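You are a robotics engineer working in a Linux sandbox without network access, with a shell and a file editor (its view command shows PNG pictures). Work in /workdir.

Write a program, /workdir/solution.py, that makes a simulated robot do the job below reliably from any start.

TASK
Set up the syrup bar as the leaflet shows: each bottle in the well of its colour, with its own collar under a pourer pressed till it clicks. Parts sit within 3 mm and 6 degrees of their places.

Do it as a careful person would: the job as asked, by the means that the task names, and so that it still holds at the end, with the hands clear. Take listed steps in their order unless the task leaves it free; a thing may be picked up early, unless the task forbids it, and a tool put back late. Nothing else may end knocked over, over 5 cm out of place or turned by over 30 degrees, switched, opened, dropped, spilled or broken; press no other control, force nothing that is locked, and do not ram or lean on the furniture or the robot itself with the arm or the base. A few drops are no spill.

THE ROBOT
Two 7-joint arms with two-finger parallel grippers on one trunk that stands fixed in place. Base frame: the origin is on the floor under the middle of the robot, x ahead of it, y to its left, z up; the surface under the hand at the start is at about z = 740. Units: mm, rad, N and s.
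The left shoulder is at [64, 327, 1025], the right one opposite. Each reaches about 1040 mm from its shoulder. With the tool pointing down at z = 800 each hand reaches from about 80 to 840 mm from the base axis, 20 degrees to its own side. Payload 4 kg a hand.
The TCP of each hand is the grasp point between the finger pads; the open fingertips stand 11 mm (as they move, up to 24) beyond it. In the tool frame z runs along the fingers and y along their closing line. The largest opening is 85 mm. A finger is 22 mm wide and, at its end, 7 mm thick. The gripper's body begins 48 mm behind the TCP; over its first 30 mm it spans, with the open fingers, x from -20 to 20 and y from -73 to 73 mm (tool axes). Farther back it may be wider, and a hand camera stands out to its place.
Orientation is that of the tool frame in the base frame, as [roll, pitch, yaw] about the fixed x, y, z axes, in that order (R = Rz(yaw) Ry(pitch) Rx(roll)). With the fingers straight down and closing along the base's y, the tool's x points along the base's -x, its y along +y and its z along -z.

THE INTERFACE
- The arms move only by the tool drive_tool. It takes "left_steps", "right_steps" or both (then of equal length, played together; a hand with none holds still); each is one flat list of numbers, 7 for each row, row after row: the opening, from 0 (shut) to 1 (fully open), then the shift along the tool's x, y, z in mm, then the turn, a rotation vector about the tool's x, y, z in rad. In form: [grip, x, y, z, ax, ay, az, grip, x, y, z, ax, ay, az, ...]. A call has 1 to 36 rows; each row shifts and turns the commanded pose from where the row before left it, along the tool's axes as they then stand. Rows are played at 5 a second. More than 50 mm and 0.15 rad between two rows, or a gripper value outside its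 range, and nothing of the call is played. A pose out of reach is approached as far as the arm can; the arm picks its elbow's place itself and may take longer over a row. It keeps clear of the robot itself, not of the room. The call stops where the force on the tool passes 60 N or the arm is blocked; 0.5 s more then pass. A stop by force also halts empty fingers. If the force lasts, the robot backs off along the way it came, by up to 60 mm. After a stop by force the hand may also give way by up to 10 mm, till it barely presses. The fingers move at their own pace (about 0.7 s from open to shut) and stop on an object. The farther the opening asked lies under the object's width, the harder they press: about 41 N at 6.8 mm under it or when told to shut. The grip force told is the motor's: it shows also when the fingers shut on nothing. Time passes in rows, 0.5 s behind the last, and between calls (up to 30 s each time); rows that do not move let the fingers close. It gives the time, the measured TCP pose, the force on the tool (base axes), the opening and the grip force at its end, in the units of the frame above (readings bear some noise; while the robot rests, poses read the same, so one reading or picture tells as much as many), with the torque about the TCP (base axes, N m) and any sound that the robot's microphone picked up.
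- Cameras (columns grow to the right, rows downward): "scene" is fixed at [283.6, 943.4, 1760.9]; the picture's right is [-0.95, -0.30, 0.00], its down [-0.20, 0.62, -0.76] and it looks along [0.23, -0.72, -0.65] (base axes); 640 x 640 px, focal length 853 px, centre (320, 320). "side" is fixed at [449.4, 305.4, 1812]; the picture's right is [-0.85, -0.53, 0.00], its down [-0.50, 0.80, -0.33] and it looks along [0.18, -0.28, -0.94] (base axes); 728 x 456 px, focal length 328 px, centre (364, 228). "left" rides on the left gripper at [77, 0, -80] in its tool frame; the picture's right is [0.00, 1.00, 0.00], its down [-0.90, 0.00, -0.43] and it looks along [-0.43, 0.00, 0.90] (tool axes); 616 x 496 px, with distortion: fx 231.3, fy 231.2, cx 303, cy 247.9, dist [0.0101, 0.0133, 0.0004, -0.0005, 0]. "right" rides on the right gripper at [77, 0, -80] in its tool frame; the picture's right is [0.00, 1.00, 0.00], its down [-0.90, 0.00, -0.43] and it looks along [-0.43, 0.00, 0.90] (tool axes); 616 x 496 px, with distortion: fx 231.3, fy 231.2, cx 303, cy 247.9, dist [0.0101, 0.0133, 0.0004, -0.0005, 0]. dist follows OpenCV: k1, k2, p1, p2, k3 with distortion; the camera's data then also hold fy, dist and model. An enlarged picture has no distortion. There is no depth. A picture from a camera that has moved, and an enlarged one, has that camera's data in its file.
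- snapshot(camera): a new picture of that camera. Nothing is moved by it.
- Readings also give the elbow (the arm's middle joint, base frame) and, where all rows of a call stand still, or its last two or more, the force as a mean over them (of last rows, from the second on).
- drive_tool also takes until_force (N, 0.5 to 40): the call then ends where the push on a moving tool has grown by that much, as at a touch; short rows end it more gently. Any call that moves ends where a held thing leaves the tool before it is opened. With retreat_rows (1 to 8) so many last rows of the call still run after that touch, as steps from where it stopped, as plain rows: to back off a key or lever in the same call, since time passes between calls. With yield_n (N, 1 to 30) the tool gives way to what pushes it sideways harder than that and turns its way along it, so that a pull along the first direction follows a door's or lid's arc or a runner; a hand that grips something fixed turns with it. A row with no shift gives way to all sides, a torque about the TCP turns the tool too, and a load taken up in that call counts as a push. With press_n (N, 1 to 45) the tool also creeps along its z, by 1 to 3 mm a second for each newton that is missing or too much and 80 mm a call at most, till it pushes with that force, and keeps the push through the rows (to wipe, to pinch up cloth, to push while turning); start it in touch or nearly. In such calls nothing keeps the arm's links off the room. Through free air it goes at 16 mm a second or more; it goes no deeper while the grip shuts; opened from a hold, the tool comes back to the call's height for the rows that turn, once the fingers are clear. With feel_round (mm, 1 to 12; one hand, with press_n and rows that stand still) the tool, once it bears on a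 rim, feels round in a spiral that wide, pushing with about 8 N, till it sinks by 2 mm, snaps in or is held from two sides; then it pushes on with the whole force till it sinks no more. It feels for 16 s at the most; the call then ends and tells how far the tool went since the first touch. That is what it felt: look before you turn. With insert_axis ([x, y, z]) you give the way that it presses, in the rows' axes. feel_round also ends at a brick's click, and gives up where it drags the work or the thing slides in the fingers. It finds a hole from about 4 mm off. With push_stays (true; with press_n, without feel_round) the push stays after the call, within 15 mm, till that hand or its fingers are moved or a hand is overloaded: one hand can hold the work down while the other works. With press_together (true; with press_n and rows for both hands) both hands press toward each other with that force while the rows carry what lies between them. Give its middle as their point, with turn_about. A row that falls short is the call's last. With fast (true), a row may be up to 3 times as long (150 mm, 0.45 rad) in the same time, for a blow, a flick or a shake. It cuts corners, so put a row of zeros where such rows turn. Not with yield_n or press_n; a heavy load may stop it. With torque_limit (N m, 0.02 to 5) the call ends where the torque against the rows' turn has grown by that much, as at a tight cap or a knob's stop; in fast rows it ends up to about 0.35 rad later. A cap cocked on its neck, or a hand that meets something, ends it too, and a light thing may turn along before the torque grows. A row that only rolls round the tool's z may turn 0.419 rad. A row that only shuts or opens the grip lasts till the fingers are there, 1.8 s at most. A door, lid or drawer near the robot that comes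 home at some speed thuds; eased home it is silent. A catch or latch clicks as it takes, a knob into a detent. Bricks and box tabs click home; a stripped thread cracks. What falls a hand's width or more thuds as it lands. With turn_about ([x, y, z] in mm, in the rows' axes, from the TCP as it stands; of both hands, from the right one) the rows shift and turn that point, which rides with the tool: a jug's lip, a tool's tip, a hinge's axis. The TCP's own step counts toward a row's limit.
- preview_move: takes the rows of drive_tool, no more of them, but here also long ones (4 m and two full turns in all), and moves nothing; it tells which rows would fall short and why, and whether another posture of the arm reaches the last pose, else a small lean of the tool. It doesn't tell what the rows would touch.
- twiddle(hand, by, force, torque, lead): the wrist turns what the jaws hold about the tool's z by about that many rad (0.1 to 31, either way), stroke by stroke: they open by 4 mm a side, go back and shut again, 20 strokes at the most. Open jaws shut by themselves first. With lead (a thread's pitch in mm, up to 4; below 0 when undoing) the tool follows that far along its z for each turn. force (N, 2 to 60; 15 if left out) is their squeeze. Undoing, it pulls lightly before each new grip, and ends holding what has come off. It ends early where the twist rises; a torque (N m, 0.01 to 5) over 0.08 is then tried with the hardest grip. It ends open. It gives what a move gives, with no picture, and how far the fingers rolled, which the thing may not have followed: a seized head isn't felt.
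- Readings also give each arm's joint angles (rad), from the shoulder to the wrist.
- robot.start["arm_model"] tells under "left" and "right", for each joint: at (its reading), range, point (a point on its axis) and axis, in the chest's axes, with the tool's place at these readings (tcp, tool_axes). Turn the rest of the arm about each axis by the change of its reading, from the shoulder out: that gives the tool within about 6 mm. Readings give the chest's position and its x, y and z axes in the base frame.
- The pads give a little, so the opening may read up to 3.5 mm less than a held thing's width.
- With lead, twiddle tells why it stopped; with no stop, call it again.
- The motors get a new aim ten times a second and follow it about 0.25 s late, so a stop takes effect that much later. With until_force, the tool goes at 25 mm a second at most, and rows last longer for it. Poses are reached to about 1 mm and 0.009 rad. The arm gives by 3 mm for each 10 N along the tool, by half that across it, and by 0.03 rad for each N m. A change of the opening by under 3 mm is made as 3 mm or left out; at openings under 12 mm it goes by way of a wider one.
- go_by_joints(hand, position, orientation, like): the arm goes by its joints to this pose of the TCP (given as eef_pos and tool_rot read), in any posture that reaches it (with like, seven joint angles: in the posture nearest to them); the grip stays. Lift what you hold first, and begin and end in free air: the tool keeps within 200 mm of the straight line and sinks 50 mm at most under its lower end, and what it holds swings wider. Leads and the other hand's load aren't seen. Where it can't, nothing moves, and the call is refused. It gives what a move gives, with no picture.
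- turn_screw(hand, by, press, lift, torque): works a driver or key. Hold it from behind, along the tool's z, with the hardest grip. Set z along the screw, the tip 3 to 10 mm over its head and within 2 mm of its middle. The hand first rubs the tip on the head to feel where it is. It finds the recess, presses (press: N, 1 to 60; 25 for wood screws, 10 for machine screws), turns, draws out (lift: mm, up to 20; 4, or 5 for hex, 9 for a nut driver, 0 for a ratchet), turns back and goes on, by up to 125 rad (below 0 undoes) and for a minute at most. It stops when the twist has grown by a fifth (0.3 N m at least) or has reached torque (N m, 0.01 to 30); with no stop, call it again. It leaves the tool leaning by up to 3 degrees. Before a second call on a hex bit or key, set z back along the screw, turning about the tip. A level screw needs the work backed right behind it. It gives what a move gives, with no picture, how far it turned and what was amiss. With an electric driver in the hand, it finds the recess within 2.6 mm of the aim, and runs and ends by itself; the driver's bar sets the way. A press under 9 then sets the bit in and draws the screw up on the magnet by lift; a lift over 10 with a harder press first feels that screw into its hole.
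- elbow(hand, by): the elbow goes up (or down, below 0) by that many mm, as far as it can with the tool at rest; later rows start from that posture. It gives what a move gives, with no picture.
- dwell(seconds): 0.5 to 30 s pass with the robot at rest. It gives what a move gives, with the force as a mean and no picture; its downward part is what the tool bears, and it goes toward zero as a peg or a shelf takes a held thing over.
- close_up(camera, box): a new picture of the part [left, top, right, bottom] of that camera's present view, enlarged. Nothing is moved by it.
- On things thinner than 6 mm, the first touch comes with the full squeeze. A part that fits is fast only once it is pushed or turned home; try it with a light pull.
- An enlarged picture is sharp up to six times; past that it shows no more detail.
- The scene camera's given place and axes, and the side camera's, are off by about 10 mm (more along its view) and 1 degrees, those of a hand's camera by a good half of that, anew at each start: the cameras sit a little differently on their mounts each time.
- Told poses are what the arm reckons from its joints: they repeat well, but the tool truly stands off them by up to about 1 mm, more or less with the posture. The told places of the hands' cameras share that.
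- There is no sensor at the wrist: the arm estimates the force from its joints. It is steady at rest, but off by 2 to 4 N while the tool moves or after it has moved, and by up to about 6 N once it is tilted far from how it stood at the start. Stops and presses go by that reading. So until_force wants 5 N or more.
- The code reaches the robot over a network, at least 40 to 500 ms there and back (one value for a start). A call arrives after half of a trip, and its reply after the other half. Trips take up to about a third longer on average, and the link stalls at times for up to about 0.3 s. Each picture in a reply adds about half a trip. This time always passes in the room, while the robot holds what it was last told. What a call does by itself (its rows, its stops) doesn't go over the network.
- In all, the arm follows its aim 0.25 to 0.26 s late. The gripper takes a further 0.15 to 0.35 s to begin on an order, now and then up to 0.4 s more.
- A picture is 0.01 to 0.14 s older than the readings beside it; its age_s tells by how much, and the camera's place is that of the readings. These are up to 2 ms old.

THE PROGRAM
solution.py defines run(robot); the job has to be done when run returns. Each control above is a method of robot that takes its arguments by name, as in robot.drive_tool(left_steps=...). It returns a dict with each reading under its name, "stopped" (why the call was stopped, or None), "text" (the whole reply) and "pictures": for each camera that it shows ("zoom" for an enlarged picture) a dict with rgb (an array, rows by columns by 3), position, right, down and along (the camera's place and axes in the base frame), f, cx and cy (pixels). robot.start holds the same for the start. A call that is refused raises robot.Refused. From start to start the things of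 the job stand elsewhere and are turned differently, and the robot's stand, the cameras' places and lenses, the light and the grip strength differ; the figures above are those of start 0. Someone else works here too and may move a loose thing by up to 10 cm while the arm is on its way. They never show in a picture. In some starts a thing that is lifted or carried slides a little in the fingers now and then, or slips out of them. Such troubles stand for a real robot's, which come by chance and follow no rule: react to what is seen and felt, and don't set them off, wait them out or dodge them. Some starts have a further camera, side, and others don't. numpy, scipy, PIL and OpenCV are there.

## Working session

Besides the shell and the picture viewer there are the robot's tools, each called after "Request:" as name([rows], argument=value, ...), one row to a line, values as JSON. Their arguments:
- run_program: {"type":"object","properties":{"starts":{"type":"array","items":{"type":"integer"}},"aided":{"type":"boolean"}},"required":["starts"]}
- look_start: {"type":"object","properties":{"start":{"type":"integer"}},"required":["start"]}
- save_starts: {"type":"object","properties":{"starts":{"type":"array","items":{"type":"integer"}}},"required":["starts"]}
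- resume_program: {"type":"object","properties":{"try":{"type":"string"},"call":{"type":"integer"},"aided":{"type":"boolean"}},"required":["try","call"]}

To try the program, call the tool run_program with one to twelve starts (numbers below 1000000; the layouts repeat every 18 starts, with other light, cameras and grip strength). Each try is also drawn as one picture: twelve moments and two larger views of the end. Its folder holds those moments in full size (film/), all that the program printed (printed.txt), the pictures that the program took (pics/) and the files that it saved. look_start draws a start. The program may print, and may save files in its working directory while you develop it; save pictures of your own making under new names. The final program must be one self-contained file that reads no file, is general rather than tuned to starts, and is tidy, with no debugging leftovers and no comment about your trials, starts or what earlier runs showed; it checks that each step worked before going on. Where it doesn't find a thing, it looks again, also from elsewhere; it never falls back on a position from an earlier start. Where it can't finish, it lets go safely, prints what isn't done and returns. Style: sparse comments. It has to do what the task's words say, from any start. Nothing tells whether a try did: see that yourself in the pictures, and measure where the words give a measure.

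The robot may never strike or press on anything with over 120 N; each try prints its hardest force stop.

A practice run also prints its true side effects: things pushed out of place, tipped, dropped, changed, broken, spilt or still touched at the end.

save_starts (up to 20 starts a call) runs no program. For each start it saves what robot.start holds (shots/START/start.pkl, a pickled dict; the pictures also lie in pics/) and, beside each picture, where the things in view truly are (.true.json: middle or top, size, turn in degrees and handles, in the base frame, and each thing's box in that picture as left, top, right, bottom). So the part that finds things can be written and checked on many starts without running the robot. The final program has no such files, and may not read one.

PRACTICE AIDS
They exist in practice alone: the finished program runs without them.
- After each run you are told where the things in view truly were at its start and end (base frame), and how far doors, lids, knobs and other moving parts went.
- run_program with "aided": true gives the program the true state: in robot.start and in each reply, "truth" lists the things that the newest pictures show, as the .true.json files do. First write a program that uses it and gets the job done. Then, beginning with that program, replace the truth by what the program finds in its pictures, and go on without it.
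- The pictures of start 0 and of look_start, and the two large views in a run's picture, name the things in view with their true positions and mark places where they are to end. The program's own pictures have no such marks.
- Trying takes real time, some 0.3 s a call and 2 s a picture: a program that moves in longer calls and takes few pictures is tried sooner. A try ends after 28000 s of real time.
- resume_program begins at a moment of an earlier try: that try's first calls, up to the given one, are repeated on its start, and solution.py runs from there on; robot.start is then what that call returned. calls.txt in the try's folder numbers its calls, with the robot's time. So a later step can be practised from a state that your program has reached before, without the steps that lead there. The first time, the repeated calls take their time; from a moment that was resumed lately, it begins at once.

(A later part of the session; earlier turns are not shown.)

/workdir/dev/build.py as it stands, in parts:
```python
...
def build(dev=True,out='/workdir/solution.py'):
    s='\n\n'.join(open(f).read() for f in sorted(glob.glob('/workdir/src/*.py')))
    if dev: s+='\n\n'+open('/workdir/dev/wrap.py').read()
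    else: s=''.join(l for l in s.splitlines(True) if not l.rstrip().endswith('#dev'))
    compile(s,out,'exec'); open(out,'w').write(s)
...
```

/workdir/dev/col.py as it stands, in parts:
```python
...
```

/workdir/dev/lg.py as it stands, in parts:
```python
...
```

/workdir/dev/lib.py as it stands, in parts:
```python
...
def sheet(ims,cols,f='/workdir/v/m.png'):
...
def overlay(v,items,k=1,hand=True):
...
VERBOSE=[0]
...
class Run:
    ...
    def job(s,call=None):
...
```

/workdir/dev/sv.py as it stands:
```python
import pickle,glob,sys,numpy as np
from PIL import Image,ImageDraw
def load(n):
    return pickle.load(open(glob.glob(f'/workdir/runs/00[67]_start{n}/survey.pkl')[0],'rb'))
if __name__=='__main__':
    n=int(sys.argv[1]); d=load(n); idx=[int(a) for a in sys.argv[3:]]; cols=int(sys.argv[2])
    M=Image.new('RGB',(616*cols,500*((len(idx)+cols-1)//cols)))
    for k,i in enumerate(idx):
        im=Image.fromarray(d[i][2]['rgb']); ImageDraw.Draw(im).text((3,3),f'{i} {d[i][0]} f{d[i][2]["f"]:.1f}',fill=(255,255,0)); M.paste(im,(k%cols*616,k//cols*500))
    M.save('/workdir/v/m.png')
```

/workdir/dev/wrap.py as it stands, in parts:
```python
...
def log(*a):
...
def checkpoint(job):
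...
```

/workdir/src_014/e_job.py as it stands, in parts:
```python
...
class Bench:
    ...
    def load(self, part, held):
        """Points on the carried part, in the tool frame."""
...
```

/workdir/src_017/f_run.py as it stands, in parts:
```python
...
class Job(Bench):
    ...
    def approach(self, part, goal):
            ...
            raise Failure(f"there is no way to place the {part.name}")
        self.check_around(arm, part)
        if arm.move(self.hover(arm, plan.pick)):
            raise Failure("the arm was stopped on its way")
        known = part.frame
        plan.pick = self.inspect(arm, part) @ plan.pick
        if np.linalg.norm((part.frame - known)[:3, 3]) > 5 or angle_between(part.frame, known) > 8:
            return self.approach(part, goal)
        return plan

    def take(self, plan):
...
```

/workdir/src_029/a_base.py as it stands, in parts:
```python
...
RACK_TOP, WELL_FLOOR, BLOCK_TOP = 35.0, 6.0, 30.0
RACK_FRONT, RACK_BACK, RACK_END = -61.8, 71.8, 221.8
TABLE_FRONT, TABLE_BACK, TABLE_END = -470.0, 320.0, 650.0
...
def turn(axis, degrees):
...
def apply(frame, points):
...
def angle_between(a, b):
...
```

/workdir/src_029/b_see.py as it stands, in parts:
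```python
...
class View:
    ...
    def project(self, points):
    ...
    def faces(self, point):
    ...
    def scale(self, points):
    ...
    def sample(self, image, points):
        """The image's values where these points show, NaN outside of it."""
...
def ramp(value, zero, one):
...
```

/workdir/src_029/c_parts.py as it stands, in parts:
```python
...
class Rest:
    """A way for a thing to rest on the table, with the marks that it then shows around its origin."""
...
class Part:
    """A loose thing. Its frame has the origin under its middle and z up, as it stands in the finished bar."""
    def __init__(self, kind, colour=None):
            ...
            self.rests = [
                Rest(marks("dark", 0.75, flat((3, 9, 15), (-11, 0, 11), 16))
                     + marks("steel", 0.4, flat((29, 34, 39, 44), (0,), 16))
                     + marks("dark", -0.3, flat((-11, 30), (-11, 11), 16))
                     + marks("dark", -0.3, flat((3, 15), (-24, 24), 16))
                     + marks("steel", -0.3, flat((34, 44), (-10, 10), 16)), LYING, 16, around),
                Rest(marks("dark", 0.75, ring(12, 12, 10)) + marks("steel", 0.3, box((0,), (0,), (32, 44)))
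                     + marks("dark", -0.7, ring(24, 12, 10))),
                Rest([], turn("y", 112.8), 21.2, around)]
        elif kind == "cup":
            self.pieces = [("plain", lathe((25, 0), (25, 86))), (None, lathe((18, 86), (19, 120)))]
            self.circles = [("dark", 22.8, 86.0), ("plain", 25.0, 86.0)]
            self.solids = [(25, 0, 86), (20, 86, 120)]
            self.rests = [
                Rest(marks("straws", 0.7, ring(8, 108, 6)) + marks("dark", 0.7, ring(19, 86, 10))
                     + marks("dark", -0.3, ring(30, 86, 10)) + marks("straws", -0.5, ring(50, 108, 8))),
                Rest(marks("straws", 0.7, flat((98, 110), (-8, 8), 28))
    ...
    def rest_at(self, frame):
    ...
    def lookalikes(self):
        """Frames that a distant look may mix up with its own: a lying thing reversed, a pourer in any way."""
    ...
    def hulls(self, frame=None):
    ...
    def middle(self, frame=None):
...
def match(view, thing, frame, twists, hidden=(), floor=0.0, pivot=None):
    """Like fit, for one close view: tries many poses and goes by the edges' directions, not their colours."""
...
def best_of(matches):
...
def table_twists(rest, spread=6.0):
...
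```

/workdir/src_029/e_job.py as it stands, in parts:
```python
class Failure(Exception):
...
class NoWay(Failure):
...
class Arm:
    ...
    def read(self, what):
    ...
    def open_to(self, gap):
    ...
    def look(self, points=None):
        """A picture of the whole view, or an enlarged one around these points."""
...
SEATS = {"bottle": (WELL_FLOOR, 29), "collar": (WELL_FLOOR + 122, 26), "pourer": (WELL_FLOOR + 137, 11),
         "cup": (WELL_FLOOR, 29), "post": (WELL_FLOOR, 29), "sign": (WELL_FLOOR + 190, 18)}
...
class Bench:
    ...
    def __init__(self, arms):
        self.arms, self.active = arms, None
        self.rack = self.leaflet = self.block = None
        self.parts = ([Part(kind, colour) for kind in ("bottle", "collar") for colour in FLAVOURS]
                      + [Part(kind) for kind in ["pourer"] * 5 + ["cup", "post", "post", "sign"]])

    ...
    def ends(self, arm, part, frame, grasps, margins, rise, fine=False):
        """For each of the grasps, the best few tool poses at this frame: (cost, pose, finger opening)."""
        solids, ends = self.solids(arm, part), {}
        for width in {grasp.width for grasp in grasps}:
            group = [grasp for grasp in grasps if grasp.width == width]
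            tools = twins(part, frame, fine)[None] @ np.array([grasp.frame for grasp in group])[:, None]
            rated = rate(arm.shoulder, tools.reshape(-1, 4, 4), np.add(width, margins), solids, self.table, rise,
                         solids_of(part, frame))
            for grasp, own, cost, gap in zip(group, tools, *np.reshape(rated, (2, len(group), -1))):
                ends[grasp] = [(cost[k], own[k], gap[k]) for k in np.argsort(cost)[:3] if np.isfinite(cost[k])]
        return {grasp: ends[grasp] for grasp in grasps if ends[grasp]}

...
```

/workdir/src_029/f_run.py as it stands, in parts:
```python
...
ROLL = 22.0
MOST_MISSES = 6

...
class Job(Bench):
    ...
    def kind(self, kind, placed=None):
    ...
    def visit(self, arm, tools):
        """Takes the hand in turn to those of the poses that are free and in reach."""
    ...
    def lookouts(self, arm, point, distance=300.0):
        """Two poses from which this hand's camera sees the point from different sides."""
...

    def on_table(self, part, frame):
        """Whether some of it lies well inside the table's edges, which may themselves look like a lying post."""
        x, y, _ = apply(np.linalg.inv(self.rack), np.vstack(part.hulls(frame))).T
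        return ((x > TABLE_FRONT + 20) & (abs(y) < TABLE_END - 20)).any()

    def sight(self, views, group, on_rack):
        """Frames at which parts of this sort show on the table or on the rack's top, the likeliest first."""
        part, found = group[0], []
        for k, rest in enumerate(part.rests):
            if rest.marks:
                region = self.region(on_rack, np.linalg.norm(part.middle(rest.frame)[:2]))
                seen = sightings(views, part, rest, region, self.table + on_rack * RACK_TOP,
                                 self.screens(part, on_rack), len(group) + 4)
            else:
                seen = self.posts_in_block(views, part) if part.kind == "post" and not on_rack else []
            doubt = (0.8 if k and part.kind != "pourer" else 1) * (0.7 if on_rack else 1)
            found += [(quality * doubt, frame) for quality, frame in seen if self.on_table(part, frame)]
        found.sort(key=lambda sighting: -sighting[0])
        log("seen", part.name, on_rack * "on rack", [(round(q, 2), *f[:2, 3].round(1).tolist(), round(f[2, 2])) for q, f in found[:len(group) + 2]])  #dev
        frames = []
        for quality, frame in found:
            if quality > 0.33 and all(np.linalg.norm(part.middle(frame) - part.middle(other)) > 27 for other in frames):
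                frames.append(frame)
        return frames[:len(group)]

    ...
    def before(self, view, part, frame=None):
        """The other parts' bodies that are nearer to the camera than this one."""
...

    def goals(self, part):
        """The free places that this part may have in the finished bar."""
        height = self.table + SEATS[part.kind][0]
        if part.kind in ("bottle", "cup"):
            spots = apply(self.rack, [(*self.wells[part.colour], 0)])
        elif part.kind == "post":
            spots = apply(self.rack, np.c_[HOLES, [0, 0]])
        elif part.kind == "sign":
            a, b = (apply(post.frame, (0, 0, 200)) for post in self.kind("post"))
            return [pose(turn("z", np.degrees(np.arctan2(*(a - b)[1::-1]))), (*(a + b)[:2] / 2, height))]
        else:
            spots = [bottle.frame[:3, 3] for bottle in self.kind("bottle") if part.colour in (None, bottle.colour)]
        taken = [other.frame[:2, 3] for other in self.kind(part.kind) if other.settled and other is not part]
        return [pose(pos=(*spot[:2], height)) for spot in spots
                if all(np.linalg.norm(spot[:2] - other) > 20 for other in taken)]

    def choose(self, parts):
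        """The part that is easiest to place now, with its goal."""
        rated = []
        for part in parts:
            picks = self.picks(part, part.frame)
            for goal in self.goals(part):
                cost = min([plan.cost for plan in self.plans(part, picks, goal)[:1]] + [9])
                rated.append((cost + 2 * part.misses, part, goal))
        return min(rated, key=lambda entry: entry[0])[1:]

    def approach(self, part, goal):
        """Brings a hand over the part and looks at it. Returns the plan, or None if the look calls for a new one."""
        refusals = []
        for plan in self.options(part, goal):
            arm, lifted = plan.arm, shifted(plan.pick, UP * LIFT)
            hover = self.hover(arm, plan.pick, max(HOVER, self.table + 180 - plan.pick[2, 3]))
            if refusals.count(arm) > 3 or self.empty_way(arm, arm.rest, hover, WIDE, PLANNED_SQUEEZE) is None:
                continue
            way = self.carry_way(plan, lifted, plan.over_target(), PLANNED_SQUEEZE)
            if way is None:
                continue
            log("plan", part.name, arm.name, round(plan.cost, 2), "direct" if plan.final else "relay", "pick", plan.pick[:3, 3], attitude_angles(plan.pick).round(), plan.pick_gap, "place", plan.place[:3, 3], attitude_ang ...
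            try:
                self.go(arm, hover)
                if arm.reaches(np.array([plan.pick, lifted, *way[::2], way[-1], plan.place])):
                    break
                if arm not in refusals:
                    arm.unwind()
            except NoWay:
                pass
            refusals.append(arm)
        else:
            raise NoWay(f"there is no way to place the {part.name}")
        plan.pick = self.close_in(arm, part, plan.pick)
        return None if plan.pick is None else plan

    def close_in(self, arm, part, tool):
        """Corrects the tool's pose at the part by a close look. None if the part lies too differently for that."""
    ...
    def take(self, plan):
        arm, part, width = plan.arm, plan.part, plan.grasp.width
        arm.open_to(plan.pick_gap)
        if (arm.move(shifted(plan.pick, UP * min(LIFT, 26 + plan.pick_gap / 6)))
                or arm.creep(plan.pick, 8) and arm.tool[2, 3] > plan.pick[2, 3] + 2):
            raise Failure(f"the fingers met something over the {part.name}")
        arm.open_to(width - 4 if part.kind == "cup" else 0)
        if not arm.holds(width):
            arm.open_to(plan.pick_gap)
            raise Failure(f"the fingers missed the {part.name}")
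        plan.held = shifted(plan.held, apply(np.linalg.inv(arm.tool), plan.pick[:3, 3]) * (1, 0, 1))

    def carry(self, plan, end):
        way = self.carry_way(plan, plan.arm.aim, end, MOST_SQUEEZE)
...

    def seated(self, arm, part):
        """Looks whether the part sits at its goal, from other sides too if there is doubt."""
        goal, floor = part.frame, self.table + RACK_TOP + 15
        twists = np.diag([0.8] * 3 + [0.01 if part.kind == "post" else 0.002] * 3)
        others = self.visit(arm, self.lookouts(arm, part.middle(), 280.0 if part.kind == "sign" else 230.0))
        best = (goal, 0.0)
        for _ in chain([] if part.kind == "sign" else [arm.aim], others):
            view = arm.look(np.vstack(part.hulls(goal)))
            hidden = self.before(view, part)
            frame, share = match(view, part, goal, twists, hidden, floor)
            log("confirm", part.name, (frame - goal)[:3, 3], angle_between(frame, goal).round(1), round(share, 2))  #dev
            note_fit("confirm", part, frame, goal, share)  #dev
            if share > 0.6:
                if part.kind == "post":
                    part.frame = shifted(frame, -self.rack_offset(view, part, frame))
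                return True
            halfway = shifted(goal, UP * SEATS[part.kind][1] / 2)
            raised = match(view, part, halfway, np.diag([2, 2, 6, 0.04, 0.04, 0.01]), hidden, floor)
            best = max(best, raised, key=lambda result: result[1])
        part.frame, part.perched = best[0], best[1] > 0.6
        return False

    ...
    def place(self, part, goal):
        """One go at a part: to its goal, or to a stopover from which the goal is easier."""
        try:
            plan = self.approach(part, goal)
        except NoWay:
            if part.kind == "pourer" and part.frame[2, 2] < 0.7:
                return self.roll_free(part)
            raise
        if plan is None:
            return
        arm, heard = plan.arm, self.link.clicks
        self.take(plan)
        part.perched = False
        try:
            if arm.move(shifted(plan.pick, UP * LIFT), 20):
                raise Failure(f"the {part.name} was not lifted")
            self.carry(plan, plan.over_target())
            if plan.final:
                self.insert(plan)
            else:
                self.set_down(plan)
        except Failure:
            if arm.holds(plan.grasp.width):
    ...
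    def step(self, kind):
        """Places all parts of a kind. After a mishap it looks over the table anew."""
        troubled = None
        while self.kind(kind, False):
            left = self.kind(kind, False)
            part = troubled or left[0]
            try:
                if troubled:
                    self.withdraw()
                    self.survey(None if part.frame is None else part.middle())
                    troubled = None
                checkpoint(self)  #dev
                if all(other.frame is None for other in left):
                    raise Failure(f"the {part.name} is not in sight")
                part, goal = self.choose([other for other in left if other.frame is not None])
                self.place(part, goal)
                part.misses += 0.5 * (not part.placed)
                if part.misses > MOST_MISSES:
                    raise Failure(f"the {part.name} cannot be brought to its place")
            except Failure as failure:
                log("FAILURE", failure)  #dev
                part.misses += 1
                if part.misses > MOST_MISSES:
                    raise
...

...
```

```bash
cd /workdir/src; python3 - <<'EOF'
import re
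def sub(f,a,b):
    s=open(f).read(); assert s.count(a)==1,(f,a,s.count(a)); open(f,'w').write(s.replace(a,b))
E,F='e_job.py','f_run.py'
sub(E,"""        self.rack = self.leaflet = self.block = None
""","""        self.rack = self.leaflet = self.block = None
        self.failed_picks = []
""")
sub(E,"""                ends[grasp] = [(cost[k]""","""                for failed in self.failed_picks:
                    cost += 2 * ramp(np.linalg.norm((own - failed)[:, :3, 3], axis=1) + angle_between(own, failed), 70, 0)
                ends[grasp] = [(cost[k]""")
sub(F,'''    def on_table(self, part, frame):
        """Whether some of it lies well inside the table's edges, which may themselves look like a lying post."""
        x, y, _ = apply(np.linalg.inv(self.rack), np.vstack(part.hulls(frame))).T
        return ((x > TABLE_FRONT + 20) & (abs(y) < TABLE_END - 20)).any()
''','''    def rests_on(self, part, frame, on_rack):
        """Whether it would rest so on the rack or on the table, whose edges may themselves look like a lying post."""
        x, y, _ = apply(np.linalg.inv(self.rack), np.vstack(part.hulls(frame))).T
        over_rack = RACK_FRONT < x.mean() < RACK_BACK and abs(y.mean()) < RACK_END
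        return over_rack == on_rack and ((x > TABLE_FRONT + 20) & (abs(y) < TABLE_END - 20)).any()
''')
sub(F,"if self.on_table(part, frame)]","if self.rests_on(part, frame, on_rack)]")
sub(F,'''    def goals(self, part):
        """The free places that this part may have in the finished bar."""
        height = self.table + SEATS[part.kind][0]
        if part.kind in ("bottle", "cup"):
            spots = apply(self.rack, [(*self.wells[part.colour], 0)])
''','''    def goals(self, part, any_colour=False):
        """The free places that this part may have in the finished bar."""
        height = self.table + SEATS[part.kind][0]
        colours = self.wells if any_colour or part.kind == "pourer" else [part.colour]
        if part.kind in ("bottle", "cup"):
            spots = apply(self.rack, [(*self.wells[colour], 0) for colour in colours])
''')
sub(F,"""if part.colour in (None, bottle.colour)]
        taken = [other.frame[:2, 3] for other in self.kind(part.kind) if other.settled and other is not part]
""","""if bottle.colour in colours]
        taken = [other.frame[:2, 3] for other in self.parts
                 if other.settled and other is not part and SEATS[other.kind] == SEATS[part.kind]]
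""")
sub(F,'''        rated = []
        for part in parts:
            picks''','''        rated = []
        for part in (part for part in parts if part.frame is not None):
            picks''')
sub(F,'''        return min(rated, key=lambda entry: entry[0])[1:]
''','''        if not rated:
            raise Failure(f"the {parts[0].name} is not in sight")
        return min(rated, key=lambda entry: entry[0])[1:]
''')
sub(F,'''        """Brings a hand over the part and looks at it. Returns the plan, or None if the look calls for a new one."""
''','''        """Brings a hand over the part. Returns the plan by which it is to take and place it."""
''')
sub(F,'''                    break
                if arm not in refusals:''','''                    return plan
                if arm not in refusals:''')
sub(F,'''        else:
            raise NoWay(f"there is no way to place the {part.name}")
        plan.pick = self.close_in(arm, part, plan.pick)
        return None if plan.pick is None else plan
''','''        raise NoWay(f"there is no way to place the {part.name}")
''')
sub(F,'''        arm, part, width = plan.arm, plan.part, plan.grasp.width
        arm.open_to(plan.pick_gap)
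''','''        """Grips the part after a close look. Returns False if that look calls for a new plan."""
        arm, part, width = plan.arm, plan.part, plan.grasp.width
        pick = self.close_in(arm, part, plan.pick)
        if pick is None:
            return False
        plan.pick, part.perched = pick, False
        arm.open_to(plan.pick_gap)
''')
sub(F,'''plan.pick[:3, 3]) * (1, 0, 1))
''','''plan.pick[:3, 3]) * (1, 0, 1))
        return True
''')
sub(F,'''    def seated(self, arm, part):
        """Looks whether the part sits at its goal, from other sides too if there is doubt."""
        goal, floor = part.frame, self.table + RACK_TOP + 15
        twists = np.diag([0.8] * 3 + [0.01 if part.kind == "post" else 0.002] * 3)
        others = self.visit(arm, self.lookouts(arm, part.middle(), 280.0 if part.kind == "sign" else 230.0))
        best = (goal, 0.0)
        for _ in chain([] if part.kind == "sign" else [arm.aim], others):
            view = arm.look(np.vstack(part.hulls(goal)))
            hidden = self.before(view, part)
            frame, share = match(view, part, goal, twists, hidden, floor)
''','''    def close_views(self, arm, part):
        for _ in self.visit(arm, self.lookouts(arm, part.middle(), 280.0 if part.kind == "sign" else 230.0)):
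            yield arm.look(np.vstack(part.hulls()))

    def match_seat(self, view, part, frame, spreads=None):
        spreads = spreads or [0.8] * 3 + [0.01 if part.kind == "post" else 0.002] * 3
        return match(view, part, frame, np.diag(spreads), self.before(view, part), self.table + RACK_TOP + 15)

    def search_seats(self, part):
        """Looks whether the lost part has fallen into a seat. If so, it is to be taken up from there."""
        for part.frame in self.goals(part, any_colour=True):
            arm = self.arms[int(part.frame[1, 3] < self.rack[1, 3])]
            shares = (self.match_seat(view, part, part.frame)[1] for view in self.close_views(arm, part))
            shares = list(shares); log("seat", part.name, part.frame[:3, 3], np.round(shares, 2).tolist()); shares = iter(shares)  #dev
            if next(shares, 0) > 0.7 and all(share > 0.65 for share in shares):
                part.perched = True
                return
        part.frame = None

    def seated(self, arm, part):
        """Looks whether the part sits at its goal, from other sides too if there is doubt."""
        goal, best = part.frame, (part.frame, 0.0)
        from_here = [] if part.kind == "sign" else [arm.look(np.vstack(part.hulls()))]
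        for view in chain(from_here, self.close_views(arm, part)):
            frame, share = self.match_seat(view, part, goal)
''')
sub(F,'''            raised = match(view, part, halfway, np.diag([2, 2, 6, 0.04, 0.04, 0.01]), hidden, floor)
            best = max(best, raised, key=lambda result: result[1])
''','''            best = best_of([best, self.match_seat(view, part, halfway, [2, 2, 6, 0.04, 0.04, 0.01])])
''')
sub(F,'''        if plan is None:
            return
        arm, heard = plan.arm, self.link.clicks
        self.take(plan)
        part.perched = False
        try:
''','''        try:
            if not self.take(plan):
                return
        except Failure:
            self.failed_picks.append(plan.pick)
            raise
        arm, heard = plan.arm, self.link.clicks
        try:
''')
sub(F,'''                    troubled = None
                checkpoint(self)  #dev
                if all(other.frame is None for other in left):
                    raise Failure(f"the {part.name} is not in sight")
                part, goal = self.choose([other for other in left if other.frame is not None])
''','''                    for lost in [other for other in left if other.frame is None][:1]:
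                        self.search_seats(lost)
                    troubled = None
                checkpoint(self)  #dev
                part, goal = self.choose(left)
''')
EOF
cd ../dev; python3 build.py; awk 'length>120 && !/#dev$/ {print FILENAME": "FNR}' ../src/*.py; python3 - <<'EOF'
import pickle
for s in (2,7,10,12):
    print(s,sorted(pickle.load(open(f'/workdir/runs/029_start{s}/state.pkl','rb'))['points']))
EOF
```

```text
../src/e_job.py: 207
2 [46, 110, 132, 158, 178, 237, 296, 318, 381, 440, 500, 559]
7 [46, 66, 88, 108, 128, 148, 169, 189, 209, 271, 291, 328, 368, 408, 448, 485]
10 [46, 108, 128, 148, 207, 227, 247, 269, 289, 309, 329, 351, 371, 401, 463, 523, 677, 712, 857, 963, 996, 1036, 1068, 1126, 1190, 1212, 1232, 1252, 1313, 1361, 1410, 1458, 1503, 1551]
12 [46, 66, 88, 108, 128, 149, 211, 232, 252, 272, 295, 315, 374, 406, 462, 518, 550, 604, 657, 716, 771, 827, 880, 936, 944, 998, 1006]
```

```bash
cd /workdir/src; python3 - <<'EOF'
def sub(f,a,b):
    s=open(f).read(); assert s.count(a)==1,(f,a,s.count(a)); open(f,'w').write(s.replace(a,b))
E,F='e_job.py','f_run.py'
sub(E,"""                    cost += 2 * ramp(np.linalg.norm((own - failed)[:, :3, 3], axis=1) + angle_between(own, failed), 70, 0)
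""","""                    off = np.linalg.norm((own - failed)[:, :3, 3], axis=1) + angle_between(own, failed)
                    cost += 2 * ramp(off, 70, 0)
""")
sub(F,"""        for part.frame in self.goals(part, any_colour=True):
            arm = self.arms[int(part.frame[1, 3] < self.rack[1, 3])]
            shares = (self.match_seat(view, part, part.frame)[1] for view in self.close_views(arm, part))
            shares = list(shares); log("seat", part.name, part.frame[:3, 3], np.round(shares, 2).tolist()); shares = iter(shares)  #dev
            if next(shares, 0) > 0.7 and all(share > 0.65 for share in shares):
""","""        for seat in self.goals(part, any_colour=True):
            part.frame, arm = seat, self.arms[int(seat[1, 3] < self.rack[1, 3])]
            shares = [self.match_seat(view, part, seat)[1] for view in self.close_views(arm, part)]
            log("seat", part.name, seat[:3, 3], np.round(shares, 2).tolist())  #dev
            if shares and np.min(shares) > 0.68:
""")
EOF
cd ../dev; python3 build.py; echo "029_start12 374" > resume.txt; echo '{"cup":0.9,"post":0.6,"sign":0.9}' > inject.txt
```

```text
(no output)
```

Request:
resume_program(try="029_start12", call=374, aided=true)

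```text
start 12: the program ran to its end; ended at 1434 s after 494 calls; force stops 0; side effects: none; picture: runs/030_start12/film.png
truly, at the start (base frame, mm): red syrup bottle middle [633.0, 311.0, 814.0], turned -151.0 degrees; red collar middle [541.0, 269.0, 746.0], turned 131.0 degrees; yellow syrup bottle middle [593.0, 161.0, 814.0], turned 169.0 degrees; yellow collar middle [549.0, -364.0, 746.0], turned 115.0 degrees; green syrup bottle middle [749.0, 416.0, 814.0], turned -30.0 degrees; green collar middle [528.0, 106.0, 746.0], turned -97.0 degrees; purple syrup bottle middle [812.0, 17.0, 814.0], turned -11.0 degrees; purple collar middle [800.0, 125.0, 746.0], turned -122.0 degrees; blue syrup bottle middle [748.0, 260.0, 814.0], turned 131.0 degrees; blue collar middle [360.0, 19.0, 746.0], turned 86.0 degrees; white straw cup middle [531.0, -176.0, 800.0], turned 103.0 degrees; sign post middle [631.0, -398.0, 844.0], turned -85.0 degrees; sign post middle [697.0, -393.0, 844.0], turned -85.0 degrees; pink sign middle [815.0, -193.0, 765.0], turned 78.0 degrees; black pourer middle [471.0, 18.0, 756.0], turned -139.0 degrees; black pourer middle [598.0, 58.0, 756.0], turned 67.0 degrees
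truly, at the end (base frame, mm): red syrup bottle middle [680.0, 130.0, 820.0], turned -151.0 degrees; red collar middle [680.0, 130.0, 874.0], turned -159.0 degrees; yellow syrup bottle middle [680.0, 57.0, 820.0], turned 169.0 degrees; yellow collar middle [680.0, 58.0, 874.0], turned 80.0 degrees; green syrup bottle middle [680.0, -14.0, 820.0], turned -53.0 degrees; green collar middle [681.0, -14.0, 874.0], turned -97.0 degrees; purple syrup bottle middle [680.0, -86.0, 820.0], turned -23.0 degrees; purple collar middle [680.0, -87.0, 874.0], turned -134.0 degrees; blue syrup bottle middle [680.0, -158.0, 820.0], turned 133.0 degrees; blue collar middle [680.0, -158.0, 874.0], turned 67.0 degrees; white straw cup middle [531.0, -176.0, 800.0], turned 103.0 degrees; sign post middle [631.0, -398.0, 844.0], turned -85.0 degrees; sign post middle [697.0, -393.0, 844.0], turned -85.0 degrees; pink sign middle [815.0, -193.0, 765.0], turned 78.0 degrees; black pourer middle [562.0, -30.0, 752.0], turned 5.0 degrees; black pourer middle [680.0, 57.0, 906.0], turned -75.0 degrees
Looking again: the pourer is not where it was.
Looking again: the fingers missed the pourer.
Looking again: the pourer is not where it was.
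Looking again: the fingers met something over the pourer.
Stopped: the pourer is not where it was.
Not done: pourer, pourer, cup, post, post, sign.
calls 868 clock 1434.0 real 701 surveys 7
```

```bash
cd /workdir/dev; export OMP_NUM_THREADS=1; python3 lg.py 030_start12 "seen pourer \[|inspect pourer|FAILURE|plan pourer|INJECT|roll|seat |confirm" | cut -c1-200; cat > t38.py <<'EOF'
from lib import *
r=Run(sys.argv[1])
ims=[]
for f in [x for x in r.state['fits'] if x[4]=='inspect' and x[1]=='pourer'][-int(sys.argv[2]):]:
    v=r.view(f[0]); im=overlay(v,[(Part('pourer'),f[3])]); cv2.putText(im,f'{f[0]} {f[6]:.2f}',(10,30),0,1,(255,255,255),2); ims.append(cv2.resize(im,None,fx=.7,fy=.7))
sheet(ims,3)
EOF
python3 t38.py 030_start12 9
```

```text
374 plan pourer right 1.08 direct pick [350.4 -92.5 767.4] [34. -35. -0.] 49.5 place [670.5 134.4 906.] [-24. 55. -0.] 43.5
380 inspect pourer [-1.4 -0.4 0.] 0.3 0.84 colour 1 at [330.3 -105.7 756.3]
395 confirm pourer [-1. 0.4 0.] 0.0 0.96
406 plan pourer right 1.48 direct pick [566.6 -14.3 766.3] [163. -45. -0.] 49.5 place [679.6 47.9 907.8] [84. 45. -0.] 43.5
414 inspect pourer [-1.1 0.6 0.] 0.1 0.43 colour 1 at [589.1 -20.7 756.3]
414 FAILURE the pourer is not where it was
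468 seat pourer [680.6 57.9 883.3] [0.64, 0.16]
474 seat pourer [680.5 -14.1 883.3] [0.58, 0.25]
482 seat pourer [680.4 -86.1 883.3] [0.5, 0.12]
488 seat pourer [680.2 -158.1 883.3] [0.53, 0.11]
488 plan pourer right 1.46 direct pick [568.5 -14.5 767.4] [-18. 35. 0.] 49.5 place [674.7 -167.8 906.] [-120. -55. -0.] 43.5
494 inspect pourer [-17.3 5.4 0.] 178.7 0.68 colour 1 at [572.8 -15.9 756.3]
494 plan pourer right 1.95 direct pick [462.3 -50.2 767.8] [143. 25. 0.] 49.5 place [670.9 -151.4 903.5] [144. -65. -0.] 43.5
500 inspect pourer [-0.9 -0.4 0.] 0.3 0.8 colour 1 at [445.4 -38.5 756.3]
516 confirm pourer [0. 0. -0.3] 0.0 0.82
525 plan pourer left 4.68 relay pick [585.8 64.9 773.4] [-113. -30. 40.] 16.5 place [465.1 -64.6 778.1] [-180. -30. -12.] 19.5
533 inspect pourer [-0. 0.9 0.] 0.1 0.93 colour 1 at [589. 37. 756.3]
538 FAILURE the fingers missed the pourer
594 seat pourer [680.6 57.9 883.3] [0.51, 0.16]
600 seat pourer [680.5 -14.1 883.3] [0.57, 0.23]
608 seat pourer [680.4 -86.1 883.3] [0.52, 0.14]
608 plan pourer right 1.52 direct pick [568.7 -14.8 767.4] [-15. 35. 0.] 49.5 place [677.2 47.3 906.] [-108. -55. -0.] 43.5
614 inspect pourer [-17.9 4.6 0.] 175.7 0.69 colour 1 at [572.7 -16. 756.3]
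614 plan pourer right 1.92 direct pick [597.6 46.6 767.2] [0. 20. -0.] 49.5 place [677.1 -87.6 910.2] [24. 20. -0.] 43.5
620 inspect pourer [-4.4 -8.9 21.2] 124.3 0.69 colour 1 at [596.8 37.7 761.5]
620 plan pourer right 3.08 relay pick [577.6 -17.7 772.3] [-19. 15. -0.] 49.5 place [445.2 -56.7 772.] [-0. 15. -12.] 43.5
626 inspect pourer [-0.9 1. 5.2] 22.8 0.61 colour 1 at [571.8 -15. 761.5]
626 plan pourer left 3.32 relay pick [574.6 -23.1 775.5] [-30. 5. 22.] 49.5 place [439.5 -63.4 772.3] [0. 30. 12.] 43.5
634 inspect pourer [0.8 -0.1 -5.2] 22.9 0.66 colour 1 at [572.6 -15.1 756.3]
634 plan pourer left 3.18 relay pick [578.2 -17.3 767.3] [-22. 15. -0.] 49.5 place [446. -60. 767.3] [0. 15. -0.] 43.5
640 inspect pourer [-0.2 -0.2 5.2] 22.9 0.65 colour 1 at [572.5 -15.3 761.5]
640 plan pourer right 4.99 relay pick [585.3 46.6 776.1] [85. -0. -40.] 49.5 place [445.8 -66.6 774.9] [60. 30. 24.] 43.5
648 inspect pourer [0.1 -0.4 0.] 0.5 0.75 colour 1 at [597. 37.3 761.5]
660 plan pourer right 1.1 direct pick [451.3 -40.3 767.4] [60. -35. 0.] 49.5 place [681.8 46.8 906.] [96. 55. -0.] 43.5
664 FAILURE the pourer is not where it was
718 seat pourer [680.6 57.9 883.3] [0.68, 0.17]
724 seat pourer [680.5 -14.1 883.3] [0.59, 0.26]
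732 seat pourer [680.4 -86.1 883.3] [0.51, 0.12]
732 plan pourer right 1.4 direct pick [568.5 -14.7 767.4] [-17. 35. 0.] 49.5 place [677.2 47.3 906.] [-108. -55. -0.] 43.5
738 inspect pourer [-17.5 5.2 0.] 178.1 0.69 colour 1 at [572.8 -16.1 756.3]
738 plan pourer left 1.72 direct pick [451.5 -31.5 767.8] [-128. 25. 0.] 49.5 place [670.1 53.2 903.5] [-156. -65. -0.] 43.5
746 inspect pourer [1.5 -0.3 5.2] 23.1 0.91 colour 1 at [440.6 -47.7 761.5]
746 plan pourer left 2.17 direct pick [453.5 -28.6 764.3] [-124. 48. 0.] 49.5 place [670.1 53.2 903.5] [-156. -65. -0.] 43.5
752 inspect pourer [0. -0.1 0.] 0.0 0.85 colour 1 at [440.6 -47.8 761.5]
767 confirm pourer [0.3 0.3 0.3] 0.0 0.81
776 plan pourer left 3.16 relay pick [578.5 -18.1 767.3] [-19. 15. -0.] 49.5 place [446. -60. 767.3] [0. 15. -0.] 43.5
782 inspect pourer [0.1 0.9 5.2] 22.8 0.65 colour 1 at [572.9 -15.3 761.5]
782 plan pourer left 3.34 relay pick [575.7 -23.4 775.5] [-29. 5. 22.] 49.5 place [439.5 -63.4 772.3] [0. 30. 12.] 43.5
788 inspect pourer [-1.9 -0.2 0.] 3.4 0.62 colour 1 at [571. -15.5 761.5]
791 FAILURE the fingers met something over the pourer
844 seat pourer [680.5 -14.1 883.3] [0.4, 0.21]
852 seat pourer [680.4 -86.1 883.3] [0.52, 0.13]
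852 plan pourer right 1.97 direct pick [568.8 -14. 767.4] [-21. 35. 0.] 49.5 place [674.9 -23.8 906.] [-120. -55. -0.] 43.5
858 inspect pourer [-17.1 6.4 0.] 179.1 0.71 colour 1 at [572.9 -15.5 756.3]
858 plan pourer right 3.71 relay pick [578.9 -14.1 772.] [160. -15. 12.] 49.5 place [445.2 -56.7 772.] [180. -15. 12.] 43.5
864 inspect pourer [17.3 -5.9 0.] 176.0 0.48 colour 1 at [590.2 -21.5 756.3]
864 FAILURE the pourer is not where it was
```

View /workdir/v/m.png

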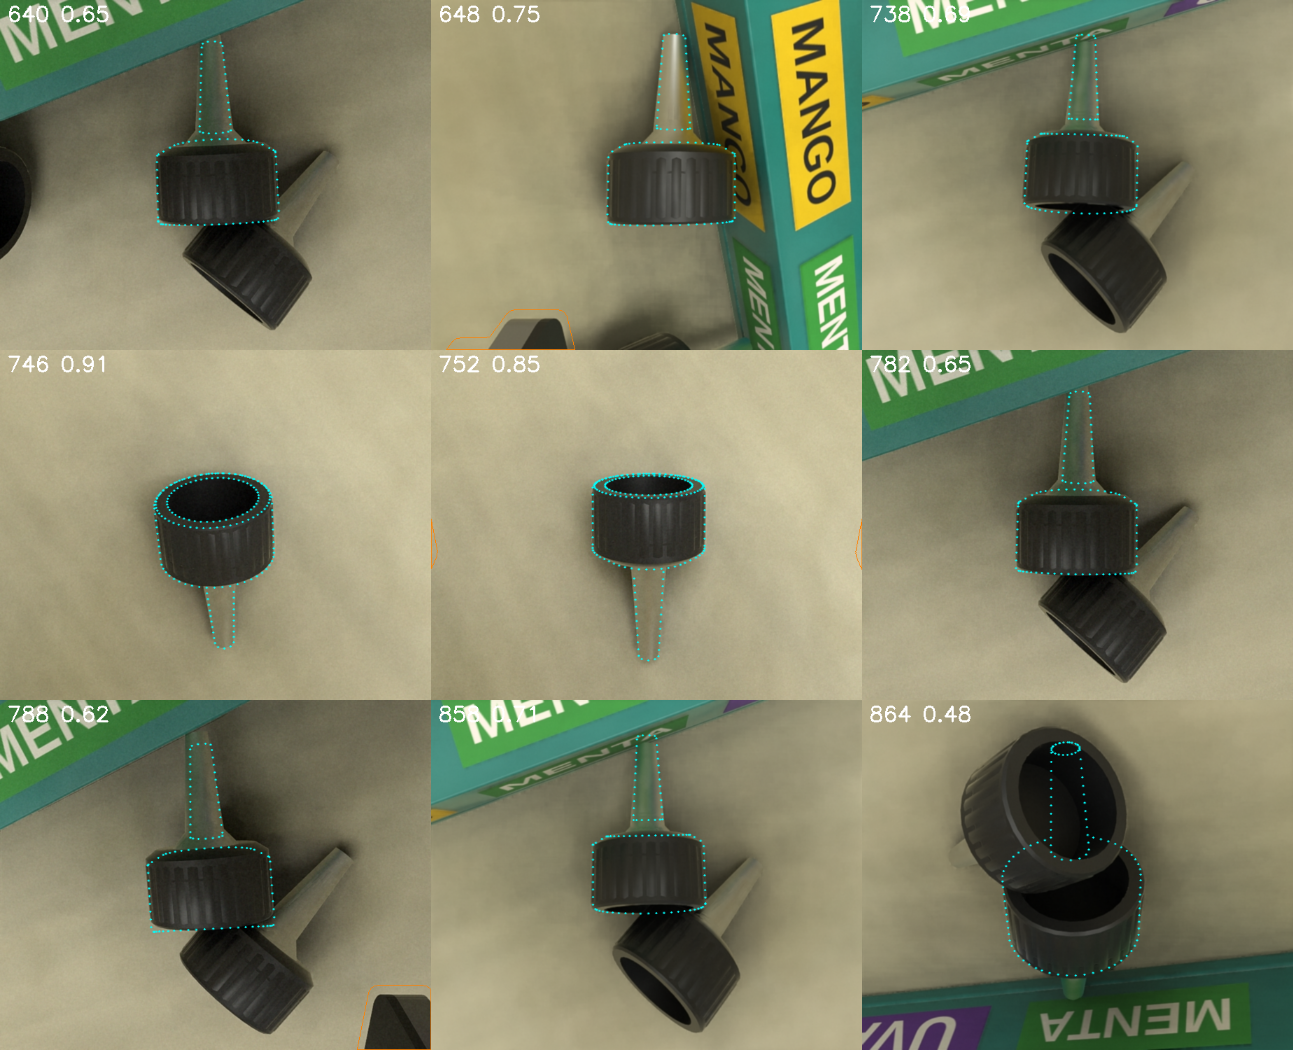

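```bash
cd /workdir/src; cat > /tmp/sub.py <<'EOF'
def sub(f,a,b):
    f='/workdir/src/'+f; s=open(f).read(); assert s.count(a)==1,(f,a,s.count(a)); open(f,'w').write(s.replace(a,b))
A,B,C,D,E,F='a_base.py','b_see.py','c_parts.py','d_plan.py','e_job.py','f_run.py'
EOF
python3 - <<'EOF'
exec(open('/tmp/sub.py').read())
sub(C,"""                Rest([], turn("y", 112.8), 21.2, around)]""","""                Rest([], turn("y", 101.4), 18.9, around), Rest([], turn("y", 112.8), 21.2, around)]""")
sub(F,"""            if quality > 0.33 and all(np.linalg.norm(part.middle(frame) - part.middle(other)) > 27 for other in frames):
""","""            apart = [np.linalg.norm((part.hulls(frame)[0] - part.hulls(other)[0]).mean(0)) for other in frames]
            if quality > 0.33 and min(apart, default=np.inf) > (19 if part.small else 27):
""")
sub(F,"MOST_MISSES = 6","MOST_MISSES = 10")
EOF
cd ../dev; python3 build.py; cat t30.py; cat t33.py
```

```text
from lib import *
import io,contextlib,re
for name in sys.argv[1:]:
    r=Run(name); cp=min(r.state['points']); j0=r.job(cp); j=r.job(cp)
    vs=[v for v in (r.view(c) for c in r.calls if c<=cp) if v.f<250]
    for p in j.parts: p.frame=None
    j.block=j.leaflet=None
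    b=io.StringIO(); VERBOSE[0]=1; t0=time.time()
    with contextlib.redirect_stdout(b): j.find_parts(vs)
    VERBOSE[0]=0; dt=time.time()-t0
    dev=max(min(np.linalg.norm((p.frame-q.frame)[:3,3]) for q in j0.parts if q.name==p.name) for p in j.parts)
    low,false=[],[]
    for l in b.getvalue().split('\n'):
        if l.startswith('seen'):
            nm=l[5:l.index('[')].strip(); c=eval(l[l.index('['):]); n={'pourer':5,'post':2}.get(nm,1)
            low.append((c[n-1][0],nm)); rest=[e for e in c[n:] if all(np.hypot(e[1]-q[1],e[2]-q[2])>70 for q in c[:n])]
            if rest: false.append((rest[0],nm))
    ys=np.arange(-1000,1001,10.); G=grid(np.arange(240,330,20.),ys,740)
    s=np.array([v.sample(np.where(v.map('hand'),np.float32('nan'),ramp(abs(v.map('hsv')[...,0]-52),14,10)*ramp(v.map('hsv')[...,2],.5,.6)),G) for v in vs]); on=ys[np.nansum(s,(0,1))>0.5*np.isfinite(s).sum((0,1))+1]
    print(name,round(dt),'s dev',round(dev,1),'leaf',np.linalg.norm((j.leaflet-j0.leaflet)[:3,3]).round(),'blk',np.linalg.norm((j.block-j0.block)[:3,3]).round(1),'ends',(np.array([on.min(),on.max()])-j.rack[1,3]).round(),'x',j.rack[0,3].round(),'low',min(low),'false',sorted(false)[-2:],flush=True)
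from lib import *
p=Part('pourer')
for name in sys.argv[1:]:
    r=Run(name); out=[]
    for f in r.state['fits']:
        if f[4]=='inspect' and f[1]=='pourer' and f[6]>0.55:
            v=r.view(f[0]); p.frame=f[3]
            ms=[match(v,p,g,table_twists(p.rest_at(g),2.5)) for g in p.lookalikes()]
            wrong=[m for m in ms if np.degrees(np.arccos(np.clip(m[0][:3,2]@f[3][:3,2],-1,1)))>12]; w=best_of(wrong)
            out.append(f"{ms[0][1]:.2f}/{w[1]:.2f}@{np.degrees(np.arccos(w[0][:3,2]@f[3][:3,2])):.0f}")
    print(name,' '.join(out),flush=True)
```

```bash
cd /workdir/dev; export OMP_NUM_THREADS=1; cat > t40.py <<'EOF'
from lib import *
# false pourers when one more is sought than there are; and own guess vs half-tipped
for name in sys.argv[1:]:
    r=Run(name); cp=min(r.state['points']); j=r.job(cp)
    vs=[v for v in (r.view(c) for c in r.calls if c<=cp) if v.f<250]
    g=j.kind('pourer'); fs=j.sight(vs,g+[Part('pourer')]*2,False)
    out=[]; p=Part('pourer')
    for f in r.state['fits']:
        if f[4]=='inspect' and f[1]=='pourer' and f[6]>0.55:
            v=r.view(f[0]); p.frame=f[5]
            ms=[match(v,p,g_,table_twists(p.rest_at(g_),2.5)) for g_ in p.lookalikes()]
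            half=best_of([m for m in ms if -0.3<m[0][2,2]<-0.1])
            out.append(f"{ms[0][1]:.2f}/{half[1]:.2f}/{best_of(ms)[1]:.2f}")
    print(name,len(fs),[round(min(np.linalg.norm((p.hulls(f)[0]-q.hulls()[0]).mean(0)) for q in g)) for f in fs],' '.join(out),flush=True)
EOF
(python3 t40.py 026_start52 026_start37 026_start42 026_start43 026_start45 026_start44 > /tmp/s1.txt & python3 t40.py 029_start2 029_start7 029_start10 029_start12 023_start39 020_start35 > /tmp/s2.txt; wait); cat /tmp/s1.txt /tmp/s2.txt
```

```text
026_start52 5 [0, 0, 0, 0, 0] 0.57/0.74/0.94 0.76/0.42/0.76 0.51/0.63/0.93 0.79/0.58/0.79 0.84/0.52/0.84 0.83/0.55/0.83 0.56/0.48/0.56 0.74/0.41/0.74 0.93/0.59/0.93 0.87/0.57/0.87
026_start37 5 [0, 0, 0, 0, 0] 0.91/0.54/0.91 0.80/0.45/0.80 0.91/0.51/0.91 0.88/0.50/0.88 0.84/0.43/0.84 0.76/0.58/0.76 0.75/0.56/0.75
026_start42 7 [0, 0, 0, 0, 0, 283, 308] 0.44/0.55/0.69 0.84/0.55/0.84 0.89/0.56/0.89 0.79/0.58/0.79 0.77/0.41/0.77 0.84/0.59/0.84 0.86/0.60/0.86
026_start43 5 [0, 0, 0, 0, 0] 0.86/0.54/0.86 0.79/0.56/0.79 0.76/0.42/0.76 0.83/0.59/0.83 0.47/0.57/0.85 0.94/0.75/0.94 0.80/0.59/0.80 0.76/0.64/0.76 0.81/0.61/0.81
026_start45 5 [0, 0, 0, 0, 0] 0.74/0.56/0.74 0.82/0.66/0.82 0.85/0.57/0.85 0.79/0.59/0.79 0.79/0.52/0.79 0.72/0.57/0.72
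026_start44 6 [0, 0, 0, 0, 0, 114] 0.77/0.53/0.77 0.78/0.56/0.78 0.81/0.53/0.81 0.76/0.39/0.76 0.72/0.63/0.72 0.84/0.57/0.84
029_start2 6 [0, 0, 0, 0, 0, 79] 
029_start7 5 [0, 0, 0, 0, 0] 
029_start10 5 [0, 0, 0, 0, 0] 0.85/0.56/0.85 0.85/0.58/0.85 0.83/0.37/0.83 0.78/0.44/0.78 0.79/0.53/0.79 0.78/0.44/0.78 0.79/0.43/0.79 0.79/0.57/0.79 0.72/0.46/0.72
029_start12 7 [0, 0, 0, 0, 0, 108, 220] 0.79/0.63/0.79 0.84/0.60/0.84 0.83/0.58/0.83 0.92/0.68/0.92 0.33/0.37/0.70 0.30/0.39/0.69
023_start39 5 [0, 0, 0, 0, 0] 0.84/0.58/0.84 0.91/0.56/0.91 0.87/0.58/0.87 0.83/0.56/0.83 0.84/0.58/0.84 0.83/0.58/0.84 0.72/0.51/0.72 0.81/0.58/0.82Traceback (most recent call last):
  File "/workdir/dev/t40.py", line 6, in <module>
    g=j.kind('pourer'); fs=j.sight(vs,g+[Part('pourer')]*2,False)
                           ~~~~~~~^^^^^^^^^^^^^^^^^^^^^^^^^^^^^^^
  File "/workdir/src/f_run.py", line 146, in sight
    seen = sightings(views, part, rest, region, self.table + on_rack * RACK_TOP,
                     self.screens(part, on_rack), len(group) + 4)
  File "/workdir/src/c_parts.py", line 291, in sightings
    for frame, score in search(views, rest, region, step, table, hidden, count):
                        ~~~~~~^^^^^^^^^^^^^^^^^^^^^^^^^^^^^^^^^^^^^^^^^^^^^^^^^
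  File "/workdir/src/c_parts.py", line 201, in search
    score += weight * layers[stuff, round(point[2])][i:i + nx, j:j + ny]
                      ~~~~~~~~~~~~~~~~~~~~~~~~~~~~~~^^^^^^^^^^^^^^^^^^^^
IndexError: invalid index to scalar variable.
```

```bash
cd /workdir/dev; export OMP_NUM_THREADS=1; cat > t41.py <<'EOF'
from lib import *
ims=[]
for name in sys.argv[1:]:
    r=Run(name); cp=min(r.state['points']); j=r.job(cp)
    vs=[v for v in (r.view(c) for c in r.calls if c<=cp) if v.f<250]
    g=j.kind('pourer'); VERBOSE[0]=1; fs=j.sight(vs,g+[Part('pourer')]*12,False); VERBOSE[0]=0; p=Part('pourer')
    for f in fs[5:]:
        print(name,f[:3,3],f[:3,2])
        v=max(vs,key=lambda v:(v.scale(f[:3,3][None])[0] if v.faces(f[:3,3]) and np.isfinite(v.sample(v.rgb.astype(np.float32),f[:3,3][None])).all() else 0))
        im=overlay(v,[(p,f)],3); u=(v.project(f[:3,3])*3).astype(int); im=np.pad(im,((150,150),(150,150),(0,0))); ims.append(im[u[1]:u[1]+300,u[0]:u[0]+300])
sheet(ims,4)
EOF
python3 t41.py 026_start42 026_start44 029_start2 029_start12 | cut -c1-420
```

```text
seen pourer  [(0.82, 513.1, -168.4, 0), (0.8, 399.1, -54.7, 0), (0.79, 578.6, 131.3, 0), (0.76, 515.2, 30.0, 0), (0.71, 738.3, 335.3, 0), (0.59, 526.4, 31.1, 1), (0.56, 503.6, -166.5, 1), (0.55, 403.8, -63.5, 1), (0.54, 752.6, 334.1, 1), (0.54, 568.7, 126.5, 1), (0.35, 818.5, -8.7, 1), (0.33, 811.4, -176.4, 1)]
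026_start42 [818.48  -8.69 740.38] [0. 0. 1.]
026_start42 [ 811.4  -176.42  740.38] [0. 0. 1.]
seen pourer  [(0.83, 660.5, -550.7, 0), (0.79, 573.5, -38.8, 0), (0.73, 465.5, 92.1, 0), (0.72, 404.1, -71.9, 0), (0.71, 536.3, -180.5, 0), (0.61, 581.8, -45.7, 1), (0.57, 408.5, -82.1, 1), (0.56, 664.4, -542.9, 1), (0.55, 462.1, 105.5, 1), (0.54, 536.3, -192.3, 1), (0.35, 431.6, -234.6, 1), (0.28, 800.8, 224.6, 1), (0.08, 747.4, 221.5, 1), (0.06, 214.2, -99.0, 1)]
026_start44 [ 431.56 -234.57  739.45] [0. 0. 1.]
seen pourer  [(0.89, 465.7, -168.1, 0), (0.88, 400.1, 163.1, 0), (0.81, 553.2, -243.2, 0), (0.77, 385.1, -14.4, 0), (0.74, 490.5, -331.2, 0), (0.64, 547.0, -257.0, 1), (0.61, 488.3, -345.5, 1), (0.56, 403.8, 153.1, 1), (0.54, 475.8, -163.6, 1), (0.52, 392.2, -21.0, 1), (0.39, 403.3, -199.3, 1), (0.32, 506.8, 175.7, 1), (0.04, 221.6, 300.9, 1)]
029_start2 [ 403.35 -199.33  739.56] [0. 0. 1.]
seen pourer  [(0.93, 490.3, 33.4, 0), (0.83, 446.2, -38.1, 0), (0.81, 570.0, -13.1, 0), (0.79, 331.4, -104.5, 0), (0.74, 588.9, 36.3, 0), (0.56, 581.1, -17.5, 1), (0.55, 453.2, -44.1, 1), (0.53, 481.7, 26.4, 1), (0.52, 592.5, 44.2, 1), (0.51, 338.1, -100.1, 1), (0.35, 364.8, 17.9, 1), (0.33, 798.8, 122.7, 1), (0.1, 769.9, 113.9, 1)]
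029_start12 [364.76  17.86 740.28] [0. 0. 1.]
029_start12 [798.79 122.7  740.28] [0. 0. 1.]
```

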